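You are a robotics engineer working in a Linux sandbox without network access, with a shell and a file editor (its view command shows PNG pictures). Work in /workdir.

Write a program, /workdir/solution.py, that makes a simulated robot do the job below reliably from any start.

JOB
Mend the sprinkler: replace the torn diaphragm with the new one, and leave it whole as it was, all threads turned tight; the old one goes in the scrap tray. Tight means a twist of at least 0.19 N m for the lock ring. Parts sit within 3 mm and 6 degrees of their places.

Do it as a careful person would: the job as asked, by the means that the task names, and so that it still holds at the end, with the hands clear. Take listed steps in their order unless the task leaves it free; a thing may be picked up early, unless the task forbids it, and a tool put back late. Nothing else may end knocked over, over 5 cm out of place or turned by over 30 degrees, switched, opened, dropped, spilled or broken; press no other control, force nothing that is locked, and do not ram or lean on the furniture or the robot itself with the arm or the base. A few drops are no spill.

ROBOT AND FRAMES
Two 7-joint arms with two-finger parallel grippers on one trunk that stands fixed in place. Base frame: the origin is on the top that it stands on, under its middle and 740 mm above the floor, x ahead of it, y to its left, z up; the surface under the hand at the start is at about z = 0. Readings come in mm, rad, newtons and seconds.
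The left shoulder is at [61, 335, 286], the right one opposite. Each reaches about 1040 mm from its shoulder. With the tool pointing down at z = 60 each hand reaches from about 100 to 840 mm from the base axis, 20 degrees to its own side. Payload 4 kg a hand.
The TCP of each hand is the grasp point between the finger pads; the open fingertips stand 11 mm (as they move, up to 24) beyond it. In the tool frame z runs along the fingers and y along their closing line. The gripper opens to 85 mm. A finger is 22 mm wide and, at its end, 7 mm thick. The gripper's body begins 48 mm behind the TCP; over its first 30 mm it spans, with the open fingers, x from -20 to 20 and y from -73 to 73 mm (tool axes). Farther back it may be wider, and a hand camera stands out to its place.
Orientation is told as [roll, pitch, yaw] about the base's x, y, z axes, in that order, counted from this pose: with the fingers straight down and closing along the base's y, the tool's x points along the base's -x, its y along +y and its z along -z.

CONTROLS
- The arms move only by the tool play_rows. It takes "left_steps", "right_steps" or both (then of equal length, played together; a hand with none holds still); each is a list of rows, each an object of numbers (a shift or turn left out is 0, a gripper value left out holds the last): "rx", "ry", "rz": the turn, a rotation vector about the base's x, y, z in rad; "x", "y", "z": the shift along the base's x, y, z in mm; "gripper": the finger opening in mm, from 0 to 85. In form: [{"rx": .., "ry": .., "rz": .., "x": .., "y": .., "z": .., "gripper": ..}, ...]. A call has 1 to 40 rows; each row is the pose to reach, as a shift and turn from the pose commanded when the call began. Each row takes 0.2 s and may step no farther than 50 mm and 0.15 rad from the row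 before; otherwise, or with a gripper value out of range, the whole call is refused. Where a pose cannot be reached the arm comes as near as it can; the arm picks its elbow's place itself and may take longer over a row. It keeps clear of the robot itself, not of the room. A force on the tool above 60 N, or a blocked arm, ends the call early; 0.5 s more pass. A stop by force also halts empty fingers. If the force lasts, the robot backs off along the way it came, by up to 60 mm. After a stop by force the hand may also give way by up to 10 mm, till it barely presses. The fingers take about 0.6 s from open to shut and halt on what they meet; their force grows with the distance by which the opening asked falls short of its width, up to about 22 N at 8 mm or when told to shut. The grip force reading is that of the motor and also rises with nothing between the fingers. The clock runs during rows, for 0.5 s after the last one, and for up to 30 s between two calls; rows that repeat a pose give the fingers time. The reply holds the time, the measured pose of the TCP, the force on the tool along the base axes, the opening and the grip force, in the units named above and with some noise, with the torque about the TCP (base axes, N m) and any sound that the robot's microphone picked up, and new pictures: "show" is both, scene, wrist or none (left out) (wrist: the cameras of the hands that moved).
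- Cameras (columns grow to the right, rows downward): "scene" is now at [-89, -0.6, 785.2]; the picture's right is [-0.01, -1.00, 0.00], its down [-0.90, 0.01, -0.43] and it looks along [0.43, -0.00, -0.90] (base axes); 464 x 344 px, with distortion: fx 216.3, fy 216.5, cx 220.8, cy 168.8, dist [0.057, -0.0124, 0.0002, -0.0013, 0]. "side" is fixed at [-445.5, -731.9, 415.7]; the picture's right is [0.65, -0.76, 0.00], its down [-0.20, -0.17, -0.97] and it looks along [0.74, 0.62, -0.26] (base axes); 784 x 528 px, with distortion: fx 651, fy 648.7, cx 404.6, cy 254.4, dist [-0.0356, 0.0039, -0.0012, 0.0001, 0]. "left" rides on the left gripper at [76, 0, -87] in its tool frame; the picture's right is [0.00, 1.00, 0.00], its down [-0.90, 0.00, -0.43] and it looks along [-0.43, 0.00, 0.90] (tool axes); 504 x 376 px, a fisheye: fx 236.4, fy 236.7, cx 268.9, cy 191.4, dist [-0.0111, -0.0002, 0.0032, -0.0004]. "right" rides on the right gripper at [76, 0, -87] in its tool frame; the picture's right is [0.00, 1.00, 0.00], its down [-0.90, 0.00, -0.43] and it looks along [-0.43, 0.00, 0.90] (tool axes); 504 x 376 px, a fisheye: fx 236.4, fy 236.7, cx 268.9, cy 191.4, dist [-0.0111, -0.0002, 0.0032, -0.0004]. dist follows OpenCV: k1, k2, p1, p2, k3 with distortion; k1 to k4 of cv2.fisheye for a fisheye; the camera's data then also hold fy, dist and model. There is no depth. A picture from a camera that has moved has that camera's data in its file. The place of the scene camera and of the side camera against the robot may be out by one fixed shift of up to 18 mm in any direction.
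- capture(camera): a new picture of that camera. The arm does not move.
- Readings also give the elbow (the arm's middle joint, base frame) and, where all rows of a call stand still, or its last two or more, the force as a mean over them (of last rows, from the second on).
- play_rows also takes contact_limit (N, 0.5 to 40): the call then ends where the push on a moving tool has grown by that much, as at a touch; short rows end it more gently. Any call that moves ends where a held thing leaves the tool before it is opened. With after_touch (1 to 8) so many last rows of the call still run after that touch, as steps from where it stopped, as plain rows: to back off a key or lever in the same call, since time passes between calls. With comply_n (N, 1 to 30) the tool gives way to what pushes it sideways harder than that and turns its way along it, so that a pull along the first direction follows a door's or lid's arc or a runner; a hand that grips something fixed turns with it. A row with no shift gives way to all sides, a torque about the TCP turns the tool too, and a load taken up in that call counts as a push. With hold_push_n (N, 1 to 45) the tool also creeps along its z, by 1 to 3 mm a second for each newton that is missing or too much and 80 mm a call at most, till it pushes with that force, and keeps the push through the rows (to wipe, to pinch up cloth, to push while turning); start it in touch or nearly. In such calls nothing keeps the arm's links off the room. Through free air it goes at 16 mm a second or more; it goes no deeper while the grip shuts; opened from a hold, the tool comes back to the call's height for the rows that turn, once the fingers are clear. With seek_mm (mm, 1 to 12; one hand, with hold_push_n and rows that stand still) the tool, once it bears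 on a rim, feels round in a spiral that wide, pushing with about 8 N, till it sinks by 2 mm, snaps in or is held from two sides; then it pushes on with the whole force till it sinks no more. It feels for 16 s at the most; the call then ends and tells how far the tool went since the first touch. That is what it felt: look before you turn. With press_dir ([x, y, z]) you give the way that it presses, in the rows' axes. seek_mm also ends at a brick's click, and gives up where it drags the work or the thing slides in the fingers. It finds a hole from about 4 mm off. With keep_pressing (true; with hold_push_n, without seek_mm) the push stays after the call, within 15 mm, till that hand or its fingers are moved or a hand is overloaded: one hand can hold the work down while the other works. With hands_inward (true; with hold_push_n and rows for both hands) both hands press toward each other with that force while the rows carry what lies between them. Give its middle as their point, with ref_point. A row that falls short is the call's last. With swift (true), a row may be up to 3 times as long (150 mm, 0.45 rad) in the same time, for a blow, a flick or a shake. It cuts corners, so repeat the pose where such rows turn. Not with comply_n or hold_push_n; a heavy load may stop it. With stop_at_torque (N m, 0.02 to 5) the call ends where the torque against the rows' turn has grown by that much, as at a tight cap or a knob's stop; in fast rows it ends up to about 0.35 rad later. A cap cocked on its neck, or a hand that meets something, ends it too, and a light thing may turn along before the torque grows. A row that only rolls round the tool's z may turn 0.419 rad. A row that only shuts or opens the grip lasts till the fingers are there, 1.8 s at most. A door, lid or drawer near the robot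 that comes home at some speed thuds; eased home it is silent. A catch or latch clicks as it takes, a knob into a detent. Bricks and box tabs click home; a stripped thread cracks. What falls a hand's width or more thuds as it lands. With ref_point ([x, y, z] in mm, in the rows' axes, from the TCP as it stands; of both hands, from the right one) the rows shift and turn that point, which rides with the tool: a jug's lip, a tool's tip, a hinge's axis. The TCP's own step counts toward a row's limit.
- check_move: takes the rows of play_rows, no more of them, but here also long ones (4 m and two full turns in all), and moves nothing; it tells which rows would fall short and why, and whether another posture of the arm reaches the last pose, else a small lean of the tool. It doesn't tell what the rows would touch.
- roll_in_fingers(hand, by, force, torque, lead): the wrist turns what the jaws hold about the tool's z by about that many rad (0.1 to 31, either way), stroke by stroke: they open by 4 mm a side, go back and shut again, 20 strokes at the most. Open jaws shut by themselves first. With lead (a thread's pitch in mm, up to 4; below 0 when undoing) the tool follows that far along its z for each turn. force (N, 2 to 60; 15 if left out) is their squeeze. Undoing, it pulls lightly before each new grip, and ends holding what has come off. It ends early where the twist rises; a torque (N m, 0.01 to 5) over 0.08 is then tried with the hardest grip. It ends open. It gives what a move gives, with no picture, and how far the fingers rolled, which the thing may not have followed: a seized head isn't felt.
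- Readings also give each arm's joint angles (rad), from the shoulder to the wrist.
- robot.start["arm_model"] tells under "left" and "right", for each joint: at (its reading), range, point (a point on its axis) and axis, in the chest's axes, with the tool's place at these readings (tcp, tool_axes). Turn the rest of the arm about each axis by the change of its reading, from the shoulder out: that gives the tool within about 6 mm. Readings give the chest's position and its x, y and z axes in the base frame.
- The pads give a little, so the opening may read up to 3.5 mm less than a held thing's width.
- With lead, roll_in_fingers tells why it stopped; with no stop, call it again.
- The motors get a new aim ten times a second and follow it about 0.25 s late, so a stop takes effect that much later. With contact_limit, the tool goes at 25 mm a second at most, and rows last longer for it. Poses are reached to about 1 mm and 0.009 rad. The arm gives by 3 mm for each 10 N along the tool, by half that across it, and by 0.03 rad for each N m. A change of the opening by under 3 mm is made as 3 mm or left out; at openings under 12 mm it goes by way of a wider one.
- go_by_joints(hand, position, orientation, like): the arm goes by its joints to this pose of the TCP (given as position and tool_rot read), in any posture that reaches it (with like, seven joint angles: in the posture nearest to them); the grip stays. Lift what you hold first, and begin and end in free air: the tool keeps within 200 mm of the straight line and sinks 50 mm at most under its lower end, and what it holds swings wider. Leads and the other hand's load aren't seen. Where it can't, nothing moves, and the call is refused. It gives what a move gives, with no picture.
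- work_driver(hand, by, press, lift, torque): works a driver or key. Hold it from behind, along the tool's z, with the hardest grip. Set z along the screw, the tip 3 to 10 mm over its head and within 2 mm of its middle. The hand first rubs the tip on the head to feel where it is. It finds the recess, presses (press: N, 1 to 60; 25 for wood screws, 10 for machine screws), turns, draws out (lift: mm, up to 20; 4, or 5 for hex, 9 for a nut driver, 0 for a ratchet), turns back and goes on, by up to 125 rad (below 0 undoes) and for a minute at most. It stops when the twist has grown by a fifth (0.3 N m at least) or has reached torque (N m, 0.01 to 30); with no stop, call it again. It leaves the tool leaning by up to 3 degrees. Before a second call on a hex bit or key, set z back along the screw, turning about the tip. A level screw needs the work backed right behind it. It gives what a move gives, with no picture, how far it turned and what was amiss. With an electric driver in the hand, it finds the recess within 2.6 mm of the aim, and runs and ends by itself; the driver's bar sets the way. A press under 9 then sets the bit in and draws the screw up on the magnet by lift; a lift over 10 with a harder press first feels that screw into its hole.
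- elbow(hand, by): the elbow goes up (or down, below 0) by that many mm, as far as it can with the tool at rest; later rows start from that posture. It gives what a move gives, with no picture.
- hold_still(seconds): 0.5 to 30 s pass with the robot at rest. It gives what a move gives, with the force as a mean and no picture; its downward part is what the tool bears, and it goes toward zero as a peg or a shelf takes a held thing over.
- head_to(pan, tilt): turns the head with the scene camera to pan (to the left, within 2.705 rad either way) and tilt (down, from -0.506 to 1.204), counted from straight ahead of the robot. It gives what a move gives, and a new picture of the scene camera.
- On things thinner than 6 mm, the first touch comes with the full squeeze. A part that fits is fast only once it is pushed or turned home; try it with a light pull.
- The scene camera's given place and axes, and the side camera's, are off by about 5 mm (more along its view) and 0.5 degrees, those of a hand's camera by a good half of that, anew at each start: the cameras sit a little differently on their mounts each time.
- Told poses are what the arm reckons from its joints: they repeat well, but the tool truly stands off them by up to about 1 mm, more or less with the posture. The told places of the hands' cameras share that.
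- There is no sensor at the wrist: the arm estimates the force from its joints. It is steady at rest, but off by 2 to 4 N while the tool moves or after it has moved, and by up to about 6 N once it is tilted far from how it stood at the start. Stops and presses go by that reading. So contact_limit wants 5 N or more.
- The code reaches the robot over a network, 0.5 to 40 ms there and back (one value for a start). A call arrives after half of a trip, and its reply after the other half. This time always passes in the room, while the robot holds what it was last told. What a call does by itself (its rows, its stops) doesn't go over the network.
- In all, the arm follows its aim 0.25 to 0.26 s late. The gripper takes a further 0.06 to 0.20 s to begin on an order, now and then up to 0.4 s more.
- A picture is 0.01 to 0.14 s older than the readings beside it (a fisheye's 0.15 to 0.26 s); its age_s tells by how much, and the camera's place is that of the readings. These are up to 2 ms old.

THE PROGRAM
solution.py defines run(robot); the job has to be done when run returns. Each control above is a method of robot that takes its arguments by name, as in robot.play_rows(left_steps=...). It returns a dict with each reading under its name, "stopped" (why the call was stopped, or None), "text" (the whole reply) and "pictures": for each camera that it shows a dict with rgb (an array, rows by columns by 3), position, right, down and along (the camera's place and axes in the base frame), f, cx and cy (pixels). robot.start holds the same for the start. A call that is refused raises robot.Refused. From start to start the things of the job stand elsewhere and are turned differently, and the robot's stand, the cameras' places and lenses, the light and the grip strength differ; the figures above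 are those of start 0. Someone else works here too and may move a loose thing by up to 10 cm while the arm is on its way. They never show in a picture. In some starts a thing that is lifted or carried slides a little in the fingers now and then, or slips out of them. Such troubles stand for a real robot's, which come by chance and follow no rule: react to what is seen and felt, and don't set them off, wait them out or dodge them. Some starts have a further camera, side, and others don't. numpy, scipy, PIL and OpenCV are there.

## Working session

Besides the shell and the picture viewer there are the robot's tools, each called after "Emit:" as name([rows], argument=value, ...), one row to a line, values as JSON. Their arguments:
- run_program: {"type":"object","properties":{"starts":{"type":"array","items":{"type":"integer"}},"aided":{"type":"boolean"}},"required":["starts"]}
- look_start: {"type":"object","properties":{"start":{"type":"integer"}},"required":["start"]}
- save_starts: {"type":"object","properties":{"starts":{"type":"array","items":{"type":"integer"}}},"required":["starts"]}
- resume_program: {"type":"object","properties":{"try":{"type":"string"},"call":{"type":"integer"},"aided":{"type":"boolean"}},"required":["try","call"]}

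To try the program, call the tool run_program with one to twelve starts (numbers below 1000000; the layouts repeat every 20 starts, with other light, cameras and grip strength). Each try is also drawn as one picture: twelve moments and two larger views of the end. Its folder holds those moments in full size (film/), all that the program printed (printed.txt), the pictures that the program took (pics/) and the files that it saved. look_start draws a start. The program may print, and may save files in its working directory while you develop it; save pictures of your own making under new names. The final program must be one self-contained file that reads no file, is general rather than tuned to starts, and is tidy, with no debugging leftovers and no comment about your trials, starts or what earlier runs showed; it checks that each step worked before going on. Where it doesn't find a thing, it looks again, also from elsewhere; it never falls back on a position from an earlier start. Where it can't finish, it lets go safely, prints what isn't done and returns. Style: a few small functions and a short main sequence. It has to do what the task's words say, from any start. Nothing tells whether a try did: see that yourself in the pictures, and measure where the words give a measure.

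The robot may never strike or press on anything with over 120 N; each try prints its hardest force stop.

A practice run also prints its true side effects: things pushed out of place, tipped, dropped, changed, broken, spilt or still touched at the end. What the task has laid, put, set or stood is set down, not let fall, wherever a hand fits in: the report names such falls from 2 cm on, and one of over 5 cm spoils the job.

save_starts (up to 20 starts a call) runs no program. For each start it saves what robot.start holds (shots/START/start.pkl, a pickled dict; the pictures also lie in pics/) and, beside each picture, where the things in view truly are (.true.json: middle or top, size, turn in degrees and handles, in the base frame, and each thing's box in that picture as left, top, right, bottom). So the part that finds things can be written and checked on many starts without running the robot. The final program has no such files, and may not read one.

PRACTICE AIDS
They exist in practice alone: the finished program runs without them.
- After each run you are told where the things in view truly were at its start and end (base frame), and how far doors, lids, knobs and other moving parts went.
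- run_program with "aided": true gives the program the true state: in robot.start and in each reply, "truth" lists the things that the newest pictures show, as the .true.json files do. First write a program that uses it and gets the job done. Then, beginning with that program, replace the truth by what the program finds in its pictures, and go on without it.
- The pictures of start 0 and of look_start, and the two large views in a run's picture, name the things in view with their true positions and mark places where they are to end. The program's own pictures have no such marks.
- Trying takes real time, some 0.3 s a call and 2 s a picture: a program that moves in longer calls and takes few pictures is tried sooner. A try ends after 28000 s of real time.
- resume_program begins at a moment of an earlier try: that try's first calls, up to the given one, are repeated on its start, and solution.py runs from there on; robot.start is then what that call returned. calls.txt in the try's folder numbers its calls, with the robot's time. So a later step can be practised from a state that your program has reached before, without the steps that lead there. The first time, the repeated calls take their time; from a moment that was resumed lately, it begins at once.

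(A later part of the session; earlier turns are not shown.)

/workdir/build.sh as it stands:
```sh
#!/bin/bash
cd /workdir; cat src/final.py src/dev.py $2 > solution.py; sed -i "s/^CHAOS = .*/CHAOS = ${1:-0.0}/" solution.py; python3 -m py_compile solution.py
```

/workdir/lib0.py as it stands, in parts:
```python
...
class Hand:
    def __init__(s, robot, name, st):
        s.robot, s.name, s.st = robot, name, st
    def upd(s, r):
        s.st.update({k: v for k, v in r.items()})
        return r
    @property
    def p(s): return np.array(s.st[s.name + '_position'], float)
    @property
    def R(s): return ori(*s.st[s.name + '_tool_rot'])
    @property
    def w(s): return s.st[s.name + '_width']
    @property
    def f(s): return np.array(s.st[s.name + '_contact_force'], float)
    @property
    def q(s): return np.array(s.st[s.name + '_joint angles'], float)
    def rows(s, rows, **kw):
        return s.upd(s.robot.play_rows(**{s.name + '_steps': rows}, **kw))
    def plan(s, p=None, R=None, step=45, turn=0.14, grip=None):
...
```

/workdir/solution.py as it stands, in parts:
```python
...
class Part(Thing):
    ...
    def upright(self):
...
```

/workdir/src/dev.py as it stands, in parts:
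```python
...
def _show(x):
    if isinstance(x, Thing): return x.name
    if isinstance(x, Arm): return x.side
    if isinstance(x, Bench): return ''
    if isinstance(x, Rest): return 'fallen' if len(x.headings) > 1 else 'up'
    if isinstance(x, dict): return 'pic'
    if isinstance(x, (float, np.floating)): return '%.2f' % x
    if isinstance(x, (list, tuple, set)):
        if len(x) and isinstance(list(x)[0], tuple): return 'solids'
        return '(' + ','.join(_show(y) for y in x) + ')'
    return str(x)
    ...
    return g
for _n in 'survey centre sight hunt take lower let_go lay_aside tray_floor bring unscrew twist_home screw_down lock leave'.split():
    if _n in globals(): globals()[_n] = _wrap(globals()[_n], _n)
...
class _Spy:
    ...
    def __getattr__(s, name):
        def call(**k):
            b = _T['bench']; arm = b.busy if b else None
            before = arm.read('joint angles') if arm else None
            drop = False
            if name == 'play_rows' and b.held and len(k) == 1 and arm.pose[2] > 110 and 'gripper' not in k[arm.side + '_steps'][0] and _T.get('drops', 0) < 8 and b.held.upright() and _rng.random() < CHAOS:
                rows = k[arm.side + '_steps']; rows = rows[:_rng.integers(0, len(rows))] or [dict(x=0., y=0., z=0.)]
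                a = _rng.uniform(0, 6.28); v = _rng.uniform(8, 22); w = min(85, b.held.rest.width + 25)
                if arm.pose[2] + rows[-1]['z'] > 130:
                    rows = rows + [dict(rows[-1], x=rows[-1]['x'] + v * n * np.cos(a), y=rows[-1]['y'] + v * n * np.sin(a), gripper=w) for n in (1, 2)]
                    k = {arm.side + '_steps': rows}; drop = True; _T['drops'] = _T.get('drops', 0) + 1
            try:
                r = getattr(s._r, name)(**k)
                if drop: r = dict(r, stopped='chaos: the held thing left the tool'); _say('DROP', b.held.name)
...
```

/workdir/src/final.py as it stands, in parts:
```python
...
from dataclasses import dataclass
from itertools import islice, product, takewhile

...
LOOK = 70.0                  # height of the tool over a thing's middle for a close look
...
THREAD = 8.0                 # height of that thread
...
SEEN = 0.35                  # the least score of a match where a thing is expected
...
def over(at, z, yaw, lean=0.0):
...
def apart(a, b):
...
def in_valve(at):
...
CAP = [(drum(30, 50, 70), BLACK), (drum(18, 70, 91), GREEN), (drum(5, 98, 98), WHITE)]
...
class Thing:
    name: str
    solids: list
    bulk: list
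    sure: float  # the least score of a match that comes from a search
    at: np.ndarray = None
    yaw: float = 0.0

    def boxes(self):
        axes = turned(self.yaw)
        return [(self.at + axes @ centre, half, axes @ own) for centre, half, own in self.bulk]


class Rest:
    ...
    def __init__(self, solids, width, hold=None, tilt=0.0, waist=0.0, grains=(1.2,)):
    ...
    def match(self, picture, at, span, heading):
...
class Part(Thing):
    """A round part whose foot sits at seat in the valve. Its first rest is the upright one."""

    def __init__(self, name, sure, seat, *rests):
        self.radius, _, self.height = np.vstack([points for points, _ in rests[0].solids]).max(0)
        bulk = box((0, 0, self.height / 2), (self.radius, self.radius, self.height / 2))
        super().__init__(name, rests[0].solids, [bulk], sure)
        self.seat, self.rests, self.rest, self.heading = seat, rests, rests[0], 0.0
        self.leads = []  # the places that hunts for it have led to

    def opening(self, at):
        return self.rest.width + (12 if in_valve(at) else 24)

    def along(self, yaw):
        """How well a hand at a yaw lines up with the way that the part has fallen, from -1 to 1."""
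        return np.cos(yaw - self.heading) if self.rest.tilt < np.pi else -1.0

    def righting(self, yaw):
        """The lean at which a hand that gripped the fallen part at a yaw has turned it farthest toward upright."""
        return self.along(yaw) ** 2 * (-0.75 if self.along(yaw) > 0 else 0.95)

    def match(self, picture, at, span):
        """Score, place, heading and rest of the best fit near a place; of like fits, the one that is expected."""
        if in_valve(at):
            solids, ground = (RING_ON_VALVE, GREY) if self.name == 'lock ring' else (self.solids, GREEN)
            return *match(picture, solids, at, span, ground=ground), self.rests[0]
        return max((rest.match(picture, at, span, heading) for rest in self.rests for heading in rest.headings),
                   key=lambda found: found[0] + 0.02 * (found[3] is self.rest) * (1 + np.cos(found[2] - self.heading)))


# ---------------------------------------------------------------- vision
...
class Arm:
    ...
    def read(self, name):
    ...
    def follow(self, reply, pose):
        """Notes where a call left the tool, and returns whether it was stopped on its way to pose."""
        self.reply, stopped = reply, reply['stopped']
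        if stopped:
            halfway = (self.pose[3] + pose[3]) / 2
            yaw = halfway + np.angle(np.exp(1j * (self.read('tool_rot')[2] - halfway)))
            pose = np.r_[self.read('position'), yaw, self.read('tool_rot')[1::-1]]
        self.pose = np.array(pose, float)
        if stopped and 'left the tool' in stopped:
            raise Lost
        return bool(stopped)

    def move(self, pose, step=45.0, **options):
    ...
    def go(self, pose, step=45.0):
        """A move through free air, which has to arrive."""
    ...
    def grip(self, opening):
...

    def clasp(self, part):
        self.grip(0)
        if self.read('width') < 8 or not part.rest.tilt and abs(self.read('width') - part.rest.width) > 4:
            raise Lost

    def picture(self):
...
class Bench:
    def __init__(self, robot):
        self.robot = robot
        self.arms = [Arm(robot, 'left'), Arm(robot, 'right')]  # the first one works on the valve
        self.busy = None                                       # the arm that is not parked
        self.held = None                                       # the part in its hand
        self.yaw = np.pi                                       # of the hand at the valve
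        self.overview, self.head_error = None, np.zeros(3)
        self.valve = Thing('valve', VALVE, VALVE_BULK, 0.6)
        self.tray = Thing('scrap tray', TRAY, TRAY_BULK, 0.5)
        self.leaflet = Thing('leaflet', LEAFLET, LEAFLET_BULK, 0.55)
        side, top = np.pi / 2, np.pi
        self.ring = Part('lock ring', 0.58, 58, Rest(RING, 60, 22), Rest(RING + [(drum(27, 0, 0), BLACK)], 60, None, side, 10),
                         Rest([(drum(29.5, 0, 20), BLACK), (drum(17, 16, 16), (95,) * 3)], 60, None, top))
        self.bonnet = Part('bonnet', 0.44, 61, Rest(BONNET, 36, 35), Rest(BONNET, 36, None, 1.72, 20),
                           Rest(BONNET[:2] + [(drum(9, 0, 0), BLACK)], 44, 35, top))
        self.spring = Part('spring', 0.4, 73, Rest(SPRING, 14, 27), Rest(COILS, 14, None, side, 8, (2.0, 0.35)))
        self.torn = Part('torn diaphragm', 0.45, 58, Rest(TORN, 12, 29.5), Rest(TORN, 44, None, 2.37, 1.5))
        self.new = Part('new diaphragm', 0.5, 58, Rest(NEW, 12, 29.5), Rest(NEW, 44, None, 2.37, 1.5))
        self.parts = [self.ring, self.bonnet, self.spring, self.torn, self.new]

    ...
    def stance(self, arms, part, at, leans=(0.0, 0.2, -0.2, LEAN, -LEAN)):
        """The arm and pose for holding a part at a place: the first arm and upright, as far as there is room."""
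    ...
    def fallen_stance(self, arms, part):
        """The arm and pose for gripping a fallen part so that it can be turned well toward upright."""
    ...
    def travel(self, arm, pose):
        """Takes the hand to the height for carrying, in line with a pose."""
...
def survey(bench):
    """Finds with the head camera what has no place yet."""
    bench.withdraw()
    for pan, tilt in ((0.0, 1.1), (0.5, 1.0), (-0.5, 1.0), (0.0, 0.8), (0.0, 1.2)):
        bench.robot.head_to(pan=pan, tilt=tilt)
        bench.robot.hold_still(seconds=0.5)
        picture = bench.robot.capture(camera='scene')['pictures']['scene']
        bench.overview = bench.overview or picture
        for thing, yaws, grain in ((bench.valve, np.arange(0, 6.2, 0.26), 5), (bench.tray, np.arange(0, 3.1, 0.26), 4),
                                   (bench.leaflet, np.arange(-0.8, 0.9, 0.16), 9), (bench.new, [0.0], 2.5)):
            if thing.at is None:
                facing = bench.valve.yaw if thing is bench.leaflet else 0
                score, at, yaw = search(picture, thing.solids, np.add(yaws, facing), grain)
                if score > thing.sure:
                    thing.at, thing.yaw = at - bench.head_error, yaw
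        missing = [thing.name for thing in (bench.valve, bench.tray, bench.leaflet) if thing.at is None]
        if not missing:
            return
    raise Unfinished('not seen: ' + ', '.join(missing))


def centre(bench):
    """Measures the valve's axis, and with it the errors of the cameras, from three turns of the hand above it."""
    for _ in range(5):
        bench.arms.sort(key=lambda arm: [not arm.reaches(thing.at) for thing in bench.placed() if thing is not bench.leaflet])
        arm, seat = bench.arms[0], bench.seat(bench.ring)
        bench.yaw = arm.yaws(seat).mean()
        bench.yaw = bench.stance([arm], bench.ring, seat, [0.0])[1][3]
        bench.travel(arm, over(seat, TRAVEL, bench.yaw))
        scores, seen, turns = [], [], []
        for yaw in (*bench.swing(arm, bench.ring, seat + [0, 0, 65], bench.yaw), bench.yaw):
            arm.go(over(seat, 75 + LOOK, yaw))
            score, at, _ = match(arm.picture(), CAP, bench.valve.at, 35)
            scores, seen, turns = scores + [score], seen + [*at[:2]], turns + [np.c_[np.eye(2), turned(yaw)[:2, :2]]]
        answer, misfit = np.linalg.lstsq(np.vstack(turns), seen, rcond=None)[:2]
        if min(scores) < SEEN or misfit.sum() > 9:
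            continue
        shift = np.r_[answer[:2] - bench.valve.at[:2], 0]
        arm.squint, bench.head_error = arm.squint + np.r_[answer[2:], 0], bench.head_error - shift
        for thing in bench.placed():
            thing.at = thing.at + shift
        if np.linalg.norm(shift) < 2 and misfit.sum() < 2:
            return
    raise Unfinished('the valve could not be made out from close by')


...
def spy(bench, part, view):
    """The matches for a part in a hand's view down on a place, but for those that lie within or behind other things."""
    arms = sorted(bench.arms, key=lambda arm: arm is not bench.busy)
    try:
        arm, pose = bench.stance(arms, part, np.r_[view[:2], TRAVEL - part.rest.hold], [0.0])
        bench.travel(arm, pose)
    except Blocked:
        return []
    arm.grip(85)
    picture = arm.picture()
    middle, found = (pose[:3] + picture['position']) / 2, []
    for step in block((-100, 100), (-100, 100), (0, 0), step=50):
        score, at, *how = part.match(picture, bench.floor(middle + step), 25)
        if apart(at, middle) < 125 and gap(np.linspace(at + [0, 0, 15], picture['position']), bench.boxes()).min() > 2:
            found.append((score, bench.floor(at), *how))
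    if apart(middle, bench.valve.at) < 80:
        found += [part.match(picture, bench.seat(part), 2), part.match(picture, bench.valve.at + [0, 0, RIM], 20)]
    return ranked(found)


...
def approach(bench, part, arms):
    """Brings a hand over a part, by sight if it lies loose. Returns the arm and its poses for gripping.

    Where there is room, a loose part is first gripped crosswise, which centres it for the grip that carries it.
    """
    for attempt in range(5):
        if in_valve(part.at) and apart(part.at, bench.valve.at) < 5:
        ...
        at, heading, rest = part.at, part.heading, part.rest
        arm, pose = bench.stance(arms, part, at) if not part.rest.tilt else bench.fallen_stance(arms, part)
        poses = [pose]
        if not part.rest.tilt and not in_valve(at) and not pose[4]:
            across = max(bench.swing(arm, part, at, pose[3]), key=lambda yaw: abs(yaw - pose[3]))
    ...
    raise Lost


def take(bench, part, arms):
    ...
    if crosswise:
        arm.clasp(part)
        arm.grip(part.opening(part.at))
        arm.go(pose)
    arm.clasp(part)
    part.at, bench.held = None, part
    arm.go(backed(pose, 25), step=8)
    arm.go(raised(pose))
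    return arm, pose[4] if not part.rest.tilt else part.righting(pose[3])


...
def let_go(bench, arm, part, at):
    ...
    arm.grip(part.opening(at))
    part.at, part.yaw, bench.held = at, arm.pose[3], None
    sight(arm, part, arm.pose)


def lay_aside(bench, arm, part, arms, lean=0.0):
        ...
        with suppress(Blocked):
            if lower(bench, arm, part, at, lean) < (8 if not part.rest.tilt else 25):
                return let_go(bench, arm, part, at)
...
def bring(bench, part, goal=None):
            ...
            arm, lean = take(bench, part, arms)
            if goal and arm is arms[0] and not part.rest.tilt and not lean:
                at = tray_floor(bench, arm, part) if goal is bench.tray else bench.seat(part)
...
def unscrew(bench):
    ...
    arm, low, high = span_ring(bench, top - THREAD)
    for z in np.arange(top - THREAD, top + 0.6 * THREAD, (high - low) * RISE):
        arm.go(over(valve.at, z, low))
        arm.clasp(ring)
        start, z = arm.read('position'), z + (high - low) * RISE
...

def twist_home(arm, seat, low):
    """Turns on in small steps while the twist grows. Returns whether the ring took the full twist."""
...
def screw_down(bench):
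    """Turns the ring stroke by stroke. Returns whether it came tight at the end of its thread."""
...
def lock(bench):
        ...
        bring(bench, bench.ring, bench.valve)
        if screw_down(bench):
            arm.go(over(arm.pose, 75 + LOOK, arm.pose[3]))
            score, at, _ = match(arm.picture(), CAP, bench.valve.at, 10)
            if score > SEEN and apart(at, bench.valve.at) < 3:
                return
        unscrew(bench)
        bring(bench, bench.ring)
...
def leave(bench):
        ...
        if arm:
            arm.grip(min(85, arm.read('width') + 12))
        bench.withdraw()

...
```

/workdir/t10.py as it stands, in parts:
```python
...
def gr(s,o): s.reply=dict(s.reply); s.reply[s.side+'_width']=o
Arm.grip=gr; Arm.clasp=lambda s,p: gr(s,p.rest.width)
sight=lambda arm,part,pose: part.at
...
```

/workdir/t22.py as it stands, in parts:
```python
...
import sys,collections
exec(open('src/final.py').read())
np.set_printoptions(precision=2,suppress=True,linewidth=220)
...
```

```bash
cd /workdir && python3 - <<'P'
s=open('src/final.py').read()
def rep(a,b,n=1):
    global s
    assert s.count(a)==n,(s.count(a),a)
    s=s.replace(a,b)
rep("    sure: float  # the least score of a match that comes from a search\n","")
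rep('''    """A round part whose foot sits at seat in the valve. Its first rest is the upright one."""''',
    '''    """A round part whose foot sits at seat in the valve. Its first rest is the upright one.

    Where it lies loose, a match has to score sure.
    """''')
rep("super().__init__(name, rests[0].solids, [bulk], sure)","super().__init__(name, rests[0].solids, [bulk])")
rep("        self.seat, self.rests, self.rest, self.heading = seat, rests, rests[0], 0.0\n","        self.sure, self.seat, self.rests, self.rest, self.heading = sure, seat, rests, rests[0], 0.0\n")
rep('''    def opening(self, at):''','''    @property
    def fallen(self):
        return self.rest.tilt > 0

    def opening(self, at):''')
rep('''        return max((rest.match(picture, at, span, heading) for rest in self.rests for heading in rest.headings),
                   key=lambda found: found[0] + 0.02 * (found[3] is self.rest) * (1 + np.cos(found[2] - self.heading)))
''','''        return max((rest.match(picture, at, span, heading) for rest in self.rests for heading in rest.headings),
                   key=lambda found: found[0] + 0.03 * (found[3] is self.rest)
                   + 0.02 * np.sin(found[3].tilt) * np.cos(found[2] - self.heading))
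''')
rep("VALVE_BULK, 0.6)","VALVE_BULK)"); rep("TRAY_BULK, 0.5)","TRAY_BULK)"); rep("LEAFLET_BULK, 0.55)","LEAFLET_BULK)")
rep('''    for pan, tilt in ((0.0, 1.1), (0.5, 1.0), (-0.5, 1.0), (0.0, 0.8), (0.0, 1.2)):
''','''    for pan, tilt in islice(bench.gazes, 6):
''')
rep('''        for thing, yaws, grain in ((bench.valve, np.arange(0, 6.2, 0.26), 5), (bench.tray, np.arange(0, 3.1, 0.26), 4),
                                   (bench.leaflet, np.arange(-0.8, 0.9, 0.16), 9), (bench.new, [0.0], 2.5)):
''','''        for thing, yaws, grain, sure in ((bench.valve, np.arange(0, 6.2, 0.26), 5, 0.6),
                                         (bench.tray, np.arange(0, 3.1, 0.26), 4, 0.5),
                                         (bench.leaflet, np.arange(-0.8, 0.9, 0.16), 9, 0.55),
                                         (bench.new, [0.0], 2.5, 0.68)):
''')
rep("if score > thing.sure:","if score > sure:")
rep("        self.overview, self.head_error = None, np.zeros(3)\n","        self.overview, self.head_error = None, np.zeros(3)\n        self.gazes = cycle([(0.0, 1.1), (0.0, 1.0), (0.5, 1.0), (-0.5, 1.0), (0.0, 0.8), (0.0, 1.2)])\n")
rep("from itertools import islice,","from itertools import cycle, islice,")
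rep('''        if min(scores) < SEEN or misfit.sum() > 9:
            continue
''','''        if min(scores) < SEEN or misfit.sum() > 9:
            bench.valve.at = None
            survey(bench)
            continue
''')
rep('''    def clasp(self, part):
        self.grip(0)
        if self.read('width') < 8 or not part.rest.tilt and abs(self.read('width') - part.rest.width) > 4:
            raise Lost
''','''    def clasp(self, width=None):
        """Shuts the fingers. They have to close on something, and on the width if one is given."""
        self.grip(0)
        found = self.read('width')
        if found < 3 or width and abs(found - width) > 4:
            self.grip(min(85, found + 12))
            raise Lost
''')
rep('''        arm, pose = bench.stance(arms, part, at) if not part.rest.tilt else bench.fallen_stance(arms, part)
        poses = [pose]
        if not part.rest.tilt and not in_valve(at) and not pose[4]:''','''        arm, pose = bench.fallen_stance(arms, part) if part.fallen else bench.stance(arms, part, at)
        poses = [pose]
        if not (part.fallen or in_valve(at) or pose[4]):''')
rep('''        arm.clasp(part)
        arm.grip(part.opening(part.at))
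        arm.go(pose)
    arm.clasp(part)
''','''        arm.clasp(part.rest.width)
        arm.grip(part.opening(part.at))
        arm.go(pose)
    arm.clasp(None if part.fallen else part.rest.width)
''')
rep("    return arm, pose[4] if not part.rest.tilt else part.righting(pose[3])","    return arm, part.righting(pose[3]) if part.fallen else pose[4]")
rep('''    bench.travel(arm, pose)
    arm.clasp(part)
''','''    bench.travel(arm, pose)
    arm.clasp()
''')
rep("    part.at, part.yaw, bench.held = at, arm.pose[3], None\n","    part.at, part.yaw, bench.held = at, arm.pose[3], None\n    part.heading = part.yaw + np.pi * (arm.pose[4] > 0)\n")
rep("< (8 if not part.rest.tilt else 25)","< (25 if part.fallen else 8)")
rep("if goal and arm is arms[0] and not part.rest.tilt and not lean:","if goal and arm is arms[0] and not (part.fallen or lean):")
rep("arm.clasp(ring)","arm.clasp(ring.rest.width)",2)
open('src/final.py','w').write(s)
P
grep -n "heading" src/final.py | cut -c1-170
```

```text
180:        self.headings = np.arange(24) * np.pi / 12 if 0 < tilt < np.pi else [0.0]
182:    def match(self, picture, at, span, heading):
183:        eye = (picture['position'] - at) @ turned(heading)
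187:            score, at, _ = match(picture, solids, at, 4 if scores else span, grain, heading, ground)
189:        return np.mean(scores), at, heading, self
202:        self.sure, self.seat, self.rests, self.rest, self.heading = sure, seat, rests, rests[0], 0.0
214:        return np.cos(yaw - self.heading) if self.rest.tilt < np.pi else -1.0
221:        """Score, place, heading and rest of the best fit near a place; of like fits, the one that is expected."""
225:        return max((rest.match(picture, at, span, heading) for rest in self.rests for heading in rest.headings),
227:                   + 0.02 * np.sin(found[3].tilt) * np.cos(found[2] - self.heading))
626:    score, at, part.heading, part.rest = part.match(arm.picture(), part.at, 15)
658:        for score, at, heading, rest in spy(bench, part, view):
661:                part.at, part.heading, part.rest = at, heading, rest
688:        at, heading, rest = part.at, part.heading, part.rest
698:        if apart(at, part.at) < 5 and part.rest is rest and (attempt > 1 or np.cos(part.heading - heading) > 0.9):
699:            part.heading = heading
736:    part.heading = part.yaw + np.pi * (arm.pose[4] > 0)
```

```bash
cd /workdir && python3 - <<'P'
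s=open('src/final.py').read()
def rep(a,b,n=1):
    global s
    assert s.count(a)==n,(s.count(a),a)
    s=s.replace(a,b)
rep('''        if stopped and 'left the tool' in stopped:
            raise Lost
''','''        if stopped and 'left the tool' in stopped:
            self.release()
            raise Lost
''')
rep('''    def clasp(self, width=None):''','''    def release(self):
        self.grip(min(85, self.read('width') + 12))

    def clasp(self, width=None):''')
rep('''        found = self.read('width')
        if found < 3 or width and abs(found - width) > 4:
            self.grip(min(85, found + 12))
''','''        if self.read('width') < 3 or width and abs(self.read('width') - width) > 4:
            self.release()
''')
rep("            arm.grip(min(85, arm.read('width') + 12))\n","            arm.release()\n")
i=s.index("    for z in np.arange(top - THREAD"); j=s.index("def twist_home")
body=s[i:j].rstrip('\n')
s=s[:i]+"    with suppress(Lost):  # a ring that is gone from the fingers is off its thread, too\n"+'\n'.join('    '+l for l in body.split('\n'))+'\n\n\n'+s[j:]
rep('''        if screw_down(bench):
            arm.go(over(arm.pose, 75 + LOOK, arm.pose[3]))
            score, at, _ = match(arm.picture(), CAP, bench.valve.at, 10)
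            if score > SEEN and apart(at, bench.valve.at) < 3:
                return
''','''        with suppress(Lost):
            if screw_down(bench):
                arm.go(over(arm.pose, 75 + LOOK, arm.pose[3]))
                score, at, _ = match(arm.picture(), CAP, bench.valve.at, 10)
                if score > SEEN and apart(at, bench.valve.at) < 3:
                    return
''')
open('src/final.py','w').write(s)
d=open('src/dev.py').read()
d=d.replace("b.held.upright()","not b.held.fallen")
d=d.replace("survey centre sight hunt take","survey centre sight hunt take")
d=d.replace("    if isinstance(x, Rest): return 'fallen' if len(x.headings) > 1 else 'up'","    if isinstance(x, Rest): return 'tilt%d' % np.degrees(x.tilt)")
open('src/dev.py','w').write(d)
t=open('t10.py').read().replace("Arm.clasp=lambda s,p: gr(s,p.rest.width)","Arm.clasp=lambda s,w=None: gr(s,w or s.read('width'))")
open('t10.py','w').write(t)
P
(python3 t10.py 0 1 2 3 4 5 6 7 8 9 > o1.txt 2>&1 & python3 t10.py 10 11 12 13 14 15 16 17 18 19 > o2.txt 2>&1; wait); cat o1.txt o2.txt | cut -c1-260
```

```text
0 left [-1.5  1.5] l:loc[420, -160] via[ 360. -160.    1.] via[ 360. -160.    1.] l:bon[40, -120] l:spr[200, -220] via[ 360.  -160.     1.7] via[ 360. -160.    1.] 4s
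1 left [-1.5  1.5] l:loc[400, 120] l:bon[400, 240] l:spr[420, 40] 2s
2 left [-1.5  1.5] l:loc[280, 20] l:bon[280, 140] l:spr[280, -60] via[ 200.  -160.    -0.1] 2s
3 right [-1.5  1.5] r:loc[420, 180] r:bon[460, -60] r:spr[320, 160] 2s
4 left [-1.5  1.5] l:loc[380, 120] l:bon[400, 20] l:spr[400, 220] l:new[140, -60] lean0.35 3s
5 left [-1.5  1.5] l:loc[440, 60] l:bon[440, 180] l:spr[200, 0] 2s
6 right [-1.5  1.5] r:loc[280, 160] r:bon[260, 60] r:spr[280, 260] l:new[420, -40] via[320.    0.    3.6] 2s
7 left [-1.5  1.5] l:loc[300, 80] l:bon[280, -20] l:spr[320, 180] 2s
8 left [-1.5  1.5] l:loc[400, 100] l:bon[380, 200] l:spr[160, -20] 2s
9 left [-1.5  1.5] l:loc[200, 0] l:bon[420, 200] l:spr[220, -140] 3s
10 left [-1.5  1.5] l:loc[400, 60] l:bon[380, 160] l:spr[160, -20] 2s
11 right [-1.5  1.5] r:loc[300, 120] r:bon[280, 220] r:spr[280, 20] l:new[340, 40] 2s
12 left [-1.5  1.5] l:loc[200, -240] l:bon[100, -120] l:spr[300, 80] r:new[460, -180] lean0.35 via[ 280.  -120.     4.6] via[ 360. -160.    2.] 3s
13 left [-1.5  1.5] l:loc[340, -60] l:bon[360, 140] l:spr[380, 40] 2s
14 left [-1.5  1.5] l:loc[400, 260] l:bon[380, 60] l:spr[160, -20] 2s
15 left [-1.5  1.5] l:loc[380, 100] l:bon[380, 200] l:spr[160, -20] 2s
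16 left [-0.3  0.4] l:loc[240, 20] l:bon[220, -60] l:spr[240, 100] 2s
17 right [-1.5  1.5] r:loc[340, 120] r:bon[100, 160] via[160.  160.    5.7] via[160.  160.    5.7] r:spr[380, 200] via[160. 160.   6.] via[160.  160.    5.7] 2s
18 left [-0.6  0.3] l:loc[360, -220] via[ 280.  -240.     2.7] via[ 280.  -240.     2.7] l:bon[420, 380] l:bon[460, -180] via[ 320.  -280.     2.9] via[ 320.  -280.     2.9] l:spr[0, -140] via[ 120.  -120.    -0.5] via[ 80.  -80.   -0.5] via[ 280.  -240.     2
19 left [-1.5  1.5] l:loc[200, -240] l:bon[320, 20] l:spr[220, -160] 3s
```

```bash
cd /workdir && sed -i "s/_T.get('drops', 0) < 8/_T.get('drops', 0) < 5/" src/dev.py && ./build.sh 0.2
```

```text
(no output)
```

Emit:
run_program(starts=[23,41,47,30], aided=true)

```text
start 23: the program ran to its end; ended at 3303 s after 2060 calls; force stops 0; side effects: none; picture: runs/026_start23/film.png
truly, at the start (base frame, mm): diaphragm middle [230.0, 127.0, 11.0], turned 146.0 degrees; valve bonnet middle [420.0, 40.0, 80.0], turned 180.0 degrees; lock ring middle [420.0, 40.0, 60.0], turned 180.0 degrees; valve scrap top [220.0, -85.0, 4.0], turned 180.0 degrees; leaflet middle [538.0, -237.0, 133.0], turned 172.0 degrees; scrap tray middle [220.0, -85.0, 11.0], turned 180.0 degrees
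truly, at the end (base frame, mm): diaphragm middle [420.0, 40.0, 69.0], turned -108.0 degrees; valve bonnet middle [460.0, -60.0, 19.0], turned -175.0 degrees; lock ring middle [420.0, 181.0, 10.0], turned 132.0 degrees; torn diaphragm middle [220.0, -86.0, 15.0], turned -177.0 degrees; valve scrap top [220.0, -85.0, 4.0], turned 180.0 degrees
Stopped: the right arm did not get through. Not done: fit the spring; fit the bonnet; screw the lock ring tight

start 41: the program ran to its end; ended at 1113 s after 676 calls; force stops 0; side effects: none; picture: runs/026_start41/film.png
truly, at the start (base frame, mm): diaphragm middle [171.0, -133.0, 11.0], turned -86.0 degrees; valve bonnet middle [260.0, 120.0, 80.0], turned -90.0 degrees; lock ring middle [260.0, 120.0, 60.0], turned -90.0 degrees; valve scrap top [385.0, -80.0, 4.0], turned -90.0 degrees; scrap tray middle [385.0, -80.0, 11.0], turned -90.0 degrees; leaflet middle [604.0, 216.0, 133.0], turned -87.0 degrees
truly, at the end (base frame, mm): diaphragm middle [260.0, 120.0, 69.0], turned -56.0 degrees; valve bonnet middle [260.0, 121.0, 80.0], turned -89.0 degrees; lock ring middle [260.0, 120.0, 60.0], turned 36.0 degrees; torn diaphragm middle [385.0, -80.0, 15.0], turned -70.0 degrees; valve scrap top [385.0, -80.0, 4.0], turned -90.0 degrees; long divider middle [331.0, -810.0, 24.0], turned -90.0 degrees; long divider middle [298.0, -810.0, 24.0], turned -90.0 degrees; short divider middle [265.0, -810.0, 24.0], turned -90.0 degrees; short divider middle [232.0, -810.0, 24.0], turned -90.0 degrees; slotted block middle [265.0, -810.0, 9.0], turned -90.0 degrees; name plate middle [199.0, -810.0, 25.0], turned -90.0 degrees

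start 47: the program ran to its end; ended at 2674 s after 1408 calls; force stops 0; side effects: none; picture: runs/026_start47/film.png
truly, at the start (base frame, mm): diaphragm middle [108.0, -150.0, 11.0], turned 24.0 degrees; valve bonnet middle [160.0, 70.0, 80.0], turned -90.0 degrees; lock ring middle [160.0, 70.0, 60.0], turned -90.0 degrees; valve scrap top [245.0, -157.0, 4.0], turned 92.0 degrees; leaflet middle [477.0, 46.0, 133.0], turned -101.0 degrees; scrap tray middle [245.0, -157.0, 11.0], turned 92.0 degrees
truly, at the end (base frame, mm): diaphragm middle [108.0, -150.0, 11.0], turned 24.0 degrees; valve bonnet middle [280.0, -21.0, 19.0], turned -89.0 degrees; lock ring middle [300.0, 79.0, 10.0], turned -134.0 degrees; torn diaphragm middle [319.0, 182.0, 11.0], turned -99.0 degrees; valve scrap top [245.0, -157.0, 4.0], turned 92.0 degrees
Stopped: the torn diaphragm is nowhere to be seen and reached. Not done: put the torn diaphragm in the tray; fit the new diaphragm; fit the spring; fit the bonnet; screw the lock ring tight

start 30: the program ran to its end; ended at 774 s after 444 calls; force stops 0; side effects: valve torn was dropped, not set down; picture: runs/026_start30/film.png
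truly, at the start (base frame, mm): diaphragm middle [200.0, -131.0, 11.0], turned -171.0 degrees; valve bonnet middle [260.0, 70.0, 80.0], turned -90.0 degrees; lock ring middle [260.0, 70.0, 60.0], turned -90.0 degrees; valve scrap top [385.0, -130.0, 4.0], turned -90.0 degrees; leaflet middle [574.0, 204.0, 133.0], turned -87.0 degrees; scrap tray middle [385.0, -130.0, 11.0], turned -90.0 degrees
truly, at the end (base frame, mm): diaphragm middle [200.0, -131.0, 11.0], turned -171.0 degrees; valve bonnet middle [380.0, 160.0, 19.0], turned -90.0 degrees; lock ring middle [400.0, 60.0, 10.0], turned -139.0 degrees; torn diaphragm middle [189.0, 2.0, 10.0], turned -2.0 degrees; valve scrap top [385.0, -130.0, 4.0], turned -90.0 degrees
Stopped: the torn diaphragm is nowhere to be seen and reached. Not done: put the torn diaphragm in the tray; fit the new diaphragm; fit the spring; fit the bonnet; screw the lock ring tight
```

```bash
cd /workdir; for s in 23 41; do echo == $s; python3 tr.py 026_start$s | cut -c1-170 | head -90; done
```

```text
== 23
  41.2 = fit 0.62 [420.8 38.92 0.] P1 #14 rin[420, 40, 50]
  47.2 = fit 0.71 [420.02 40.53 0.] P2 #17 rin[420, 40, 50]
  51.0 = fit 0.70 [420.44 39.86 0.] P3 #20 rin[420, 40, 50]
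  71.0 = fit 0.72 [421.31 40.53 0.] P4 #31 rin[420, 40, 50]
  77.0 = fit 0.65 [418.05 40.73 0.] P5 #34 rin[420, 40, 50]
  80.8 = fit 0.71 [419.52 42.75 0.] P6 #37 rin[420, 40, 50]
80.8 unscrew
174.3 bring lock ring
186.9 = take (right,0.00)
  195.4 lower right ring [420. 180. 0.] 0.00 -> 0.30
  198.7 = fit 0.83 [420.5 180.74 0.] P7 #96 rin[420, 181, 0]
198.7 bring bonnet
212.5 = take (right,0.00)
  221.3 lower right [460. -60. 0.] 0.00 -> -0.30
  224.8 = fit 0.86 [459.89 -60.04 0.] P8 #115 bon[460, -60, 0]
224.8 bring spring
235.4 = take (right,0.00)
  244.4 lower right [320. 160. 0.] 0.00 -> 0.20
  247.7 = fit 0.74 [320.85 162.06 0.] P9 #134 spr[320, 160, 0]
247.7 bring torn diaphragm scrap tray
258.9 = take (right,0.00)
  272.7 lower ight diaphragm [219.83 -85.77 4. ] -> 0.00
  276.0 = fit 0.69 [219.7 -86.58 4.] P11 #159 torn[220, -86, 4]
276.0 bring new diaphragm valve
  282.6 = fit 0.86 [229.52 126.16 0.] P12 #166 dia[230, 127, 0]
294.8 = take (right,0.00)
294.8 DROP new diaphragm
296.0 NOTE play_rows ['heard: thud']
297.2 !! lower Lost
  313.4 = fit 0.87 [217.41 130.21 0.] P14 #189 dia[218, 131, 0]
  313.4 hunt 1 views 0.85 last ['0.85'] 0.85,[217.47 129.4 0.],0.00,tilt0)  P14 #189 dia[218, 131, 0]
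  319.0 = fit 0.87 [217.5 130.07 0.] P15 #196 dia[218, 131, 0]
332.1 = take (right,0.00)
  343.1 lower ight diaphragm [419.84 40.05 58. ] -> 0.10
  346.4 = fit 0.59 [418.64 38.22 58.] P16 #214 dia[420, 40, 58]
346.4 bring spring valve
  355.1 = fit 0.81 [321.77 158.86 0.] P17 #221 spr[320, 160, 0]
368.4 = take (right,0.00)
368.4 DROP spring
369.6 NOTE play_rows ['heard: thud']
370.7 !! lower Lost
  391.7 = fit 0.52 [308.89 175.36 0.] rest 1 heading 315 P19 #244 spr[310, 175, -3]/90
  391.7 hunt 1 views 0.41 last ['0.41'] 0.41,[308. 174.29 0.],5.50,tilt90)  P19 #244 spr[310, 175, -3]/90
  400.0 = fit 0.51 [308.93 175.34 0.] rest 1 heading 315 P20 #251 spr[310, 175, -3]/90
408.1 = take (right,-0.75)
  419.2 lower right [320. 160. 0.] -0.75 -> -4.40
  422.7 = fit 0.52 [330.67 160.66 0.] P21 #266 spr[330, 161, 0]/180
  431.8 = fit 0.81 [330.21 163.04 0.] P22 #273 spr[330, 161, 0]/180
445.2 = take (right,0.00)
446.0 DROP spring
447.2 NOTE play_rows ['heard: thud']
448.3 !! lower Lost
  471.4 = fit 0.42 [352.83 141.41 0.] rest 1 heading 344 P24 #297 spr[355, 142, -2]/90
  471.4 hunt 1 views 0.45 last ['0.45'] 0.45,[352.78 140.36 0.],6.02,tilt90)  P24 #297 spr[355, 142, -2]/90
  479.8 = fit 0.46 [352.67 141.47 0.] rest 1 heading 344 P25 #304 spr[355, 142, -2]/90
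487.8 = take (right,0.94)
  498.5 lower right [320. 160. 0.] 0.94 -> -3.51
  502.4 = fit 0.75 [324. 160.76 0.] P26 #319 spr[324, 161, 0]/180
  512.2 = fit 0.84 [324.37 162.34 0.] P27 #326 spr[324, 161, 0]/180
525.3 = take (right,0.00)
530.3 DROP spring
532.8 !! lower Lost
  551.6 = fit 0.43 [519.69 -18.3 0.] rest 1 heading 0 P29 #353 spr[521, -18, -2]/90
  551.6 hunt 1 views 0.43 last ['0.43'] 0.43,[519.51 -20.6 0.],0.00,tilt90)  P29 #353 spr[521, -18, -2]/90
  558.3 = fit 0.44 [519.82 -18.12 0.] rest 1 heading 0 P30 #360 spr[521, -18, -2]/90
564.9 !! take Lost
  839.8 = fit 0.24 [596.28 -481.58 0.] P50 #495 spr[514, -17, -2]/90
  839.8 hunt 19 views 0.41 last ['0.41'] 0.41,[603.05 -481.35 0.],0.00,tilt0)  P50 #495 spr[514, -17, -2]/90
  847.1 = fit 0.26 [585.66 -497.08 0.] P51 #502 spr[514, -17, -2]/90
  944.0 = fit 0.26 [553.75 442.05 0.] P55 #535 -
  950.4 = fit 0.23 [663.79 457.55 0.] P56 #542 -
  958.0 = fit 0.28 [550.54 498.01 0.] P57 #549 -
  970.0 = fit 0.26 [600.85 442.83 0.] P58 #556 -
  993.4 = fit 0.42 [456.51 499.95 0.] P60 #569 -
  999.2 = fit 0.39 [448.05 500.51 0.] P61 #576 -
  1005.7 = fit 0.37 [363.51 471.99 0.] P62 #583 -
  1012.0 = fit 0.40 [458.55 443.06 0.] P63 #590 -
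  1018.1 = fit 0.43 [457.74 500.85 0.] P64 #597 -
  1023.9 = fit 0.43 [448.99 501.65 0.] P65 #604 -
  1029.9 = fit 0.42 [432.55 501.35 0.] P66 #611 -
  1035.8 = fit 0.43 [419.87 501.08 0.] P67 #618 -
  1041.8 = fit 0.44 [410.39 500.87 0.] P68 #625 -
  1069.1 = fit 0.25 [748.86 493.68 0.] P70 #638 -
  1080.6 = fit 0.22 [633.58 431.48 0.] P71 #645 -
  1088.0 = fit 0.23 [609.17 427.38 0.] rest 1 heading 165 P72 #652 -
  1100.4 = fit 0.26 [616.36 498.68 0.] P73 #660 -
  1107.2 = fit 0.22 [735.2 459.23 0.] P74 #667 -
  1116.0 = fit 0.24 [629.14 498.47 0.] P75 #674 -
  1301.0 = fit 0.28 [588.95 -495.58 0.] P83 #749 -
  1327.7 = fit 0.26 [323.75 -483.09 0.] P85 #762 -
== 41
  41.2 = fit 0.58 [256.2 121.89 0.] P1 #14 rin[260, 120, 50]
  47.3 = fit 0.62 [264.43 119.99 0.] P2 #17 rin[260, 120, 50]
  51.1 = fit 0.72 [260.01 117.75 0.] P3 #20 rin[260, 120, 50]
  57.4 = fit 0.63 [260.41 120.83 0.] P4 #26 rin[260, 120, 50]
  63.5 = fit 0.68 [259.87 120.87 0.] P5 #29 rin[260, 120, 50]
  67.4 = fit 0.67 [260.54 121.56 0.] P6 #32 rin[260, 120, 50]
67.4 unscrew
158.1 bring lock ring
171.3 = take (left,0.00)
  181.4 lower left ring [400. 120. 0.] 0.00 -> 0.50
  184.7 = fit 0.78 [400.31 118.9 0.] P7 #89 rin[400, 119, 0]
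184.7 bring bonnet
195.9 = take (left,0.00)
  205.0 lower left [400. 240. 0.] 0.00 -> 0.40
  208.3 = fit 0.82 [399.45 239.63 0.] P8 #108 bon[400, 239, 0]
208.3 bring spring
221.6 = take (left,0.00)
  231.6 lower left [160. -20. 0.] 0.00 -> 0.00
  234.9 = fit 0.46 [162.66 -20.31 0.] P9 #127 spr[159, -20, 0]
234.9 bring torn diaphragm scrap tray
247.0 = take (left,0.00)
  261.8 lower left diaphragm [384.55 -79.02 4. ] -> -0.40
  265.6 = fit 0.63 [384.08 -78.57 4.] P11 #152 torn[385, -80, 4]
265.6 bring new diaphragm valve
  273.9 = fit 0.87 [171.14 -131.41 0.] P12 #159 dia[171, -133, 0]
287.1 = take (left,0.00)
287.1 DROP new diaphragm
288.4 NOTE play_rows ['heard: thud']
289.6 !! lower Lost
  308.6 = fit 0.79 [185.6 -177.81 0.] rest 1 heading 119 P14 #182 dia[184, -174, -16]/135
  308.6 hunt 1 views 0.87 last ['0.87'] 0.87,[185.87 -178.35 0.],2.09,tilt135)  P14 #182 dia[184, -174, -16]/135
  315.2 = fit 0.81 [185.74 -177.94 0.] rest 1 heading 119 P15 #189 dia[184, -174, -16]/135
324.5 = take (left,-0.75)
  334.1 lower t diaphragm [ 260. -120. 0.] -0.75 -> 6.98
  337.6 = fit 0.54 [255.58 -136.8 0.] P16 #204 dia[255, -142, 0]
  347.3 = fit 0.83 [255.48 -141.5 0.] P17 #211 dia[255, -142, 0]
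359.8 = take (left,0.00)
  370.7 lower eft diaphragm [260.11 120.34 58. ] -> 2.00
  373.8 = fit 0.63 [259.04 121.55 58.] P18 #229 dia[260, 120, 58]/5
373.8 bring spring valve
  382.6 = fit 0.78 [159.2 -21.52 0.] P19 #236 spr[159, -20, 0]
395.3 = take (left,0.00)
395.3 DROP spring
396.5 NOTE play_rows ['heard: thud']
397.6 !! lower Lost
  419.2 = fit 0.51 [110.85 -86.57 0.] rest 1 heading 45 P21 #259 spr[109, -87, -3]/90
  419.2 hunt 1 views 0.44 last ['0.44'] 0.44,[109.25 -86.26 0.],1.05,tilt90)  P21 #259 spr[109, -87, -3]/90
  425.8 = fit 0.48 [110.82 -86.57 0.] rest 1 heading 45 P22 #266 spr[109, -87, -3]/90
431.6 !! take Lost
  456.1 = fit 0.45 [100.79 -97.59 0.] rest 1 heading 59 P24 #283 spr[99, -97, -3]/90
  456.1 hunt 1 views 0.38 last ['0.38'] 0.38,[98.95 -96.52 0.],0.79,tilt90)  P24 #283 spr[99, -97, -3]/90
  463.5 = fit 0.48 [100.51 -97.3 0.] rest 1 heading 59 P25 #290 spr[99, -97, -3]/90
470.7 = take (left,-0.73)
  482.2 lower left [160. -20. 0.] -0.73 -> -4.48
  485.7 = fit 0.39 [159.84 -8.23 0.] rest 1 heading 45 P26 #305 spr[160, -11, 0]/180
  505.5 = fit 0.83 [160.15 -11.03 0.] P28 #318 spr[160, -11, 0]/180
  505.5 hunt 1 views 0.74 last ['0.74'] 0.74,[160.27 -12.36 0.],0.00,tilt0)  P28 #318 spr[160, -11, 0]/180
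  511.3 = fit 0.83 [160.03 -11.16 0.] P29 #325 spr[160, -11, 0]/180
524.0 = take (left,0.00)
524.8 DROP spring
526.0 NOTE play_rows ['heard: thud']
527.3 !! lower Lost
  545.8 = fit 0.82 [115.76 -68.85 0.] P31 #349 spr[116, -69, 0]/180
  545.8 hunt 1 views 0.78 last ['0.78'] 0.78,[116.14 -67.82 0.],0.00,tilt0)  P31 #349 spr[116, -69, 0]/180
  551.5 = fit 0.80 [116.01 -69.22 0.] P32 #356 spr[116, -69, 0]/180
562.1 = take (left,0.00)
568.2 DROP spring
570.7 !! lower Lost
  691.3 = fit 0.61 [152.34 242.5 0.] rest 1 heading 315 P40 #429 spr[152, 243, -1]/90
  691.3 hunt 7 views 0.44 last ['0.44'] 0.44,[155.45 239.86 0.],5.50,tilt90)  P40 #429 spr[152, 243, -1]/90
  698.3 = fit 0.54 [151.82 241.78 0.] rest 1 heading 315 P41 #436 spr[152, 243, -1]/90
705.5 = take (left,-0.60)
  718.4 lower left [160. -20. 0.] -0.60 -> 0.02
  721.5 = fit 0.62 [160.48 -20.82 0.] P42 #451 spr[160, -20, 0]
  728.6 = fit 0.58 [162.58 -20.1 0.] P43 #458 spr[160, -20, 0]
741.0 = take (left,0.00)
741.8 DROP spring
745.5 !! lower Lost
  808.1 = fit 0.34 [215.68 -30.88 0.] rest 1 heading 90 P46 #498 spr[135, -13, -3]/90
  808.1 hunt 2 views 0.36 last ['0.36'] 0.36,[202.31 -22.14 0.],1.57,tilt90)  P46 #498 spr[135, -13, -3]/90
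  885.9 = fit 0.65 [137.06 -12.2 0.] rest 1 heading 45 P50 #533 spr[135, -13, -3]/90
  892.7 = fit 0.58 [136.93 -11.97 0.] rest 1 heading 45 P51 #540 spr[135, -13, -3]/90
899.9 = take (left,-0.75)
  911.5 lower left [160. -20. 0.] -0.75 -> -4.40
  914.8 = fit 0.52 [163.19 -18.87 0.] P52 #555 spr[163, -20, 0]/180
  922.5 = fit 0.84 [162.46 -19.79 0.] P53 #562 spr[163, -20, 0]/180
935.1 = take (left,0.00)
  944.2 lower left [260.11 120.34 73. ] -> -0.60
  947.3 = fit 0.52 [260.88 119.47 73.] P54 #580 -
947.3 bring bonnet valve
```

```bash
cd /workdir && for s in 47 30; do echo == $s; python3 tr.py 026_start$s | cut -c1-170 | head -70; tail -1 runs/026_start$s/trace.txt; done
```

```text
== 47
  43.5 = fit 0.68 [158.87 72.31 0.] P1 #14 rin[160, 70, 50]
  49.5 = fit 0.66 [158.86 68.59 0.] P2 #17 rin[160, 70, 50]
  53.3 = fit 0.75 [157.32 70.8 0.] P3 #20 rin[160, 70, 50]
  59.4 = fit 0.68 [159.04 69.91 0.] P4 #26 rin[160, 70, 50]
  65.4 = fit 0.66 [159.27 70.43 0.] P5 #29 rin[160, 70, 50]
  69.2 = fit 0.74 [158.96 70.66 0.] P6 #32 rin[160, 70, 50]
69.2 unscrew
160.0 bring lock ring
172.9 = take (left,0.00)
  183.2 lower left ring [300. 80. 0.] 0.00 -> 0.30
  186.5 = fit 0.79 [299.76 79.47 0.] P7 #91 rin[300, 79, 0]
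186.5 bring bonnet
197.7 = take (left,0.00)
  206.4 lower left [280. -20. 0.] 0.00 -> -0.30
  209.7 = fit 0.82 [279.48 -21.13 0.] P8 #110 bon[280, -21, 0]
209.7 bring spring
221.5 = take (left,0.00)
221.5 DROP spring
224.1 !! lower Lost
  697.6 = fit 0.33 [639.85 345.14 0.] P35 #336 spr[68, -19, -3]/90
  697.6 hunt 26 views 0.47 last ['0.47'] 0.47,[623.32 331.94 0.],0.00,tilt0)  P35 #336 spr[68, -19, -3]/90
  703.7 = fit 0.34 [640.56 350.43 0.] P36 #343 spr[68, -19, -3]/90
  709.9 = fit 0.33 [631.46 274.2 0.] rest 1 heading 90 P37 #350 spr[68, -19, -3]/90
  732.8 = fit 0.31 [678.35 8.46 0.] P39 #363 spr[68, -19, -3]/90
  756.3 = fit 0.25 [655.6 182.37 0.] P41 #376 spr[68, -19, -3]/90
  763.8 = fit 0.26 [691.54 132.18 0.] P42 #383 spr[68, -19, -3]/90
  770.8 = fit 0.29 [630.8 48.75 0.] rest 1 heading 285 P43 #390 spr[68, -19, -3]/90
  830.4 = fit 0.35 [708.45 -53.75 0.] P46 #416 -
  838.5 = fit 0.30 [706.57 -171.87 0.] P47 #423 -
  844.4 = fit 0.29 [675.89 -100.81 0.] P48 #430 -
  919.1 = fit 0.27 [637. 392.62 0.] rest 1 heading 90 P52 #465 -
  952.5 = fit 0.35 [719.81 -262.27 0.] P54 #483 -
  984.7 = fit 0.38 [685.92 258.64 0.] P56 #501 -
  990.5 = fit 0.36 [685.55 258.76 0.] P57 #508 -
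  1016.2 = fit 0.34 [736.44 442.23 0.] rest 1 heading 90 P59 #523 -
  1022.3 = fit 0.35 [736.75 441.7 0.] rest 1 heading 90 P60 #530 -
  1055.3 = fit 0.28 [547.35 -538.39 0.] rest 1 heading 0 P62 #548 spr[68, -19, -3]/90
  1077.4 = fit 0.28 [690.83 -411.27 0.] P64 #561 -
1125.3 !! take Lost
  1323.5 = fit 0.35 [107.5 -78.42 0.] P79 #680 spr[68, -19, -3]/90
  1323.5 hunt 13 views 0.47 last ['0.47'] 0.47,[104.22 -87.59 0.],0.00,tilt0)  P79 #680 spr[68, -19, -3]/90
  1633.3 = fit 0.30 [706.18 -172.02 0.] P96 #816 -
  1639.7 = fit 0.35 [708.22 -53.71 0.] P97 #823 -
  1646.1 = fit 0.37 [744.07 -173.89 0.] P98 #830 -
  1681.0 = fit 0.27 [637.12 389.46 0.] rest 1 heading 90 P100 #848 -
  1701.3 = fit 0.39 [685.34 258.65 0.] P102 #861 -
  1711.6 = fit 0.33 [723.01 421.62 0.] rest 1 heading 90 P103 #868 -
  1718.4 = fit 0.31 [727.43 359.9 0.] rest 1 heading 300 P104 #875 -
  1772.6 = fit 0.27 [714.32 -357.45 0.] P108 #905 -
  1779.1 = fit 0.34 [720.18 -262.15 0.] P109 #912 -
  1785.0 = fit 0.26 [676.14 -203.12 0.] P110 #919 -
  1791.4 = fit 0.26 [735.75 -303.56 0.] P111 #926 -
  1814.5 = fit 0.28 [465.58 -539.57 0.] rest 1 heading 0 P113 #939 spr[68, -19, -3]/90
  1848.8 = fit 0.30 [736.42 450.08 0.] rest 1 heading 90 P115 #957 spr[68, -19, -3]/90
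  1881.6 = fit 0.29 [690.88 -408.66 0.] P117 #975 -
  1887.7 = fit 0.27 [732.73 -473.79 0.] P118 #982 -
  1894.2 = fit 0.28 [733.25 -339.6 0.] P119 #989 -
  1901.9 = fit 0.38 [714.28 -475.77 0.] P120 #996 -
  1907.7 = fit 0.34 [709.7 -422.71 0.] P121 #1003 -
  1913.7 = fit 0.29 [690.43 -408.44 0.] P122 #1010 -
  1935.9 = fit 0.28 [546.45 -538.15 0.] rest 1 heading 0 P124 #1023 spr[68, -19, -3]/90
  1958.4 = fit 0.40 [643.61 -526.4 0.] P126 #1036 -
2005.4 = take (left,0.00)
  2014.1 lower left [320. 180. 0.] 0.00 -> 7.00
  2017.1 = fit 0.45 [315.6 165.08 0.] P128 #1071 spr[68, -19, -3]/90
2017.1 bring torn diaphragm scrap tray
2027.9 !! take Lost
  2096.1 = fit 0.33 [318.35 181.85 0.] P132 #1114 torn[319, 182, 0]
  2096.1 hunt 3 views 0.44 last ['0.44'] 0.44,[319.48 179.84 0.],0.00,tilt0)  P132 #1114 torn[319, 182, 0]
2659.2 !! bring Unfinished the torn diaphragm is nowhere to be seen and reached
2673.7 END cpu 666 valve [159.84  70.12   0.  ] squint [array([0.23, 1.66, 0.  ]), array([0., 0., 0.])] left
== 30
  40.5 = fit 0.57 [255.07 63.43 0.] P1 #14 rin[260, 70, 50]
  46.4 = fit 0.66 [262.54 73.8 0.] P2 #17 rin[260, 70, 50]
  50.2 = fit 0.56 [264.07 65.76 0.] P3 #20 rin[260, 70, 50]
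  56.2 = fit 0.62 [258.81 69.69 0.] P4 #26 rin[260, 70, 50]
  62.1 = fit 0.66 [258.59 68.62 0.] P5 #29 rin[260, 70, 50]
  65.8 = fit 0.68 [258.34 70.09 0.] P6 #32 rin[260, 70, 50]
65.8 unscrew
156.2 bring lock ring
168.9 = take (left,0.00)
  178.8 lower left ring [400. 60. 0.] 0.00 -> 0.20
  182.0 = fit 0.75 [400.09 59.14 0.] P7 #91 rin[400, 60, 0]
182.0 bring bonnet
193.3 = take (left,0.00)
  202.0 lower left [380. 160. 0.] 0.00 -> -0.30
  205.2 = fit 0.83 [379.99 159.29 0.] P8 #110 bon[380, 160, 0]
205.2 bring spring
216.2 = take (left,0.00)
  225.7 lower left [160. -20. 0.] 0.00 -> 0.20
  228.9 = fit 0.73 [161.69 -21.62 0.] P9 #129 spr[160, -20, 0]
228.9 bring torn diaphragm scrap tray
240.1 DROP torn diaphragm
242.3 !! take Lost
  705.7 hunt 35 views 0.35 last ['0.23'] 0.23,[496.38 -508.68 0.],1.83,tilt135)  P44 #398 torn[189, 2, -14]/136
759.2 !! bring Unfinished the torn diaphragm is nowhere to be seen and reached
 774.4 END cpu 148 valve [259.69  70.     0.  ] squint [array([-4.87, -3.18,  0.  ]), array([0., 0., 0.])] left
```

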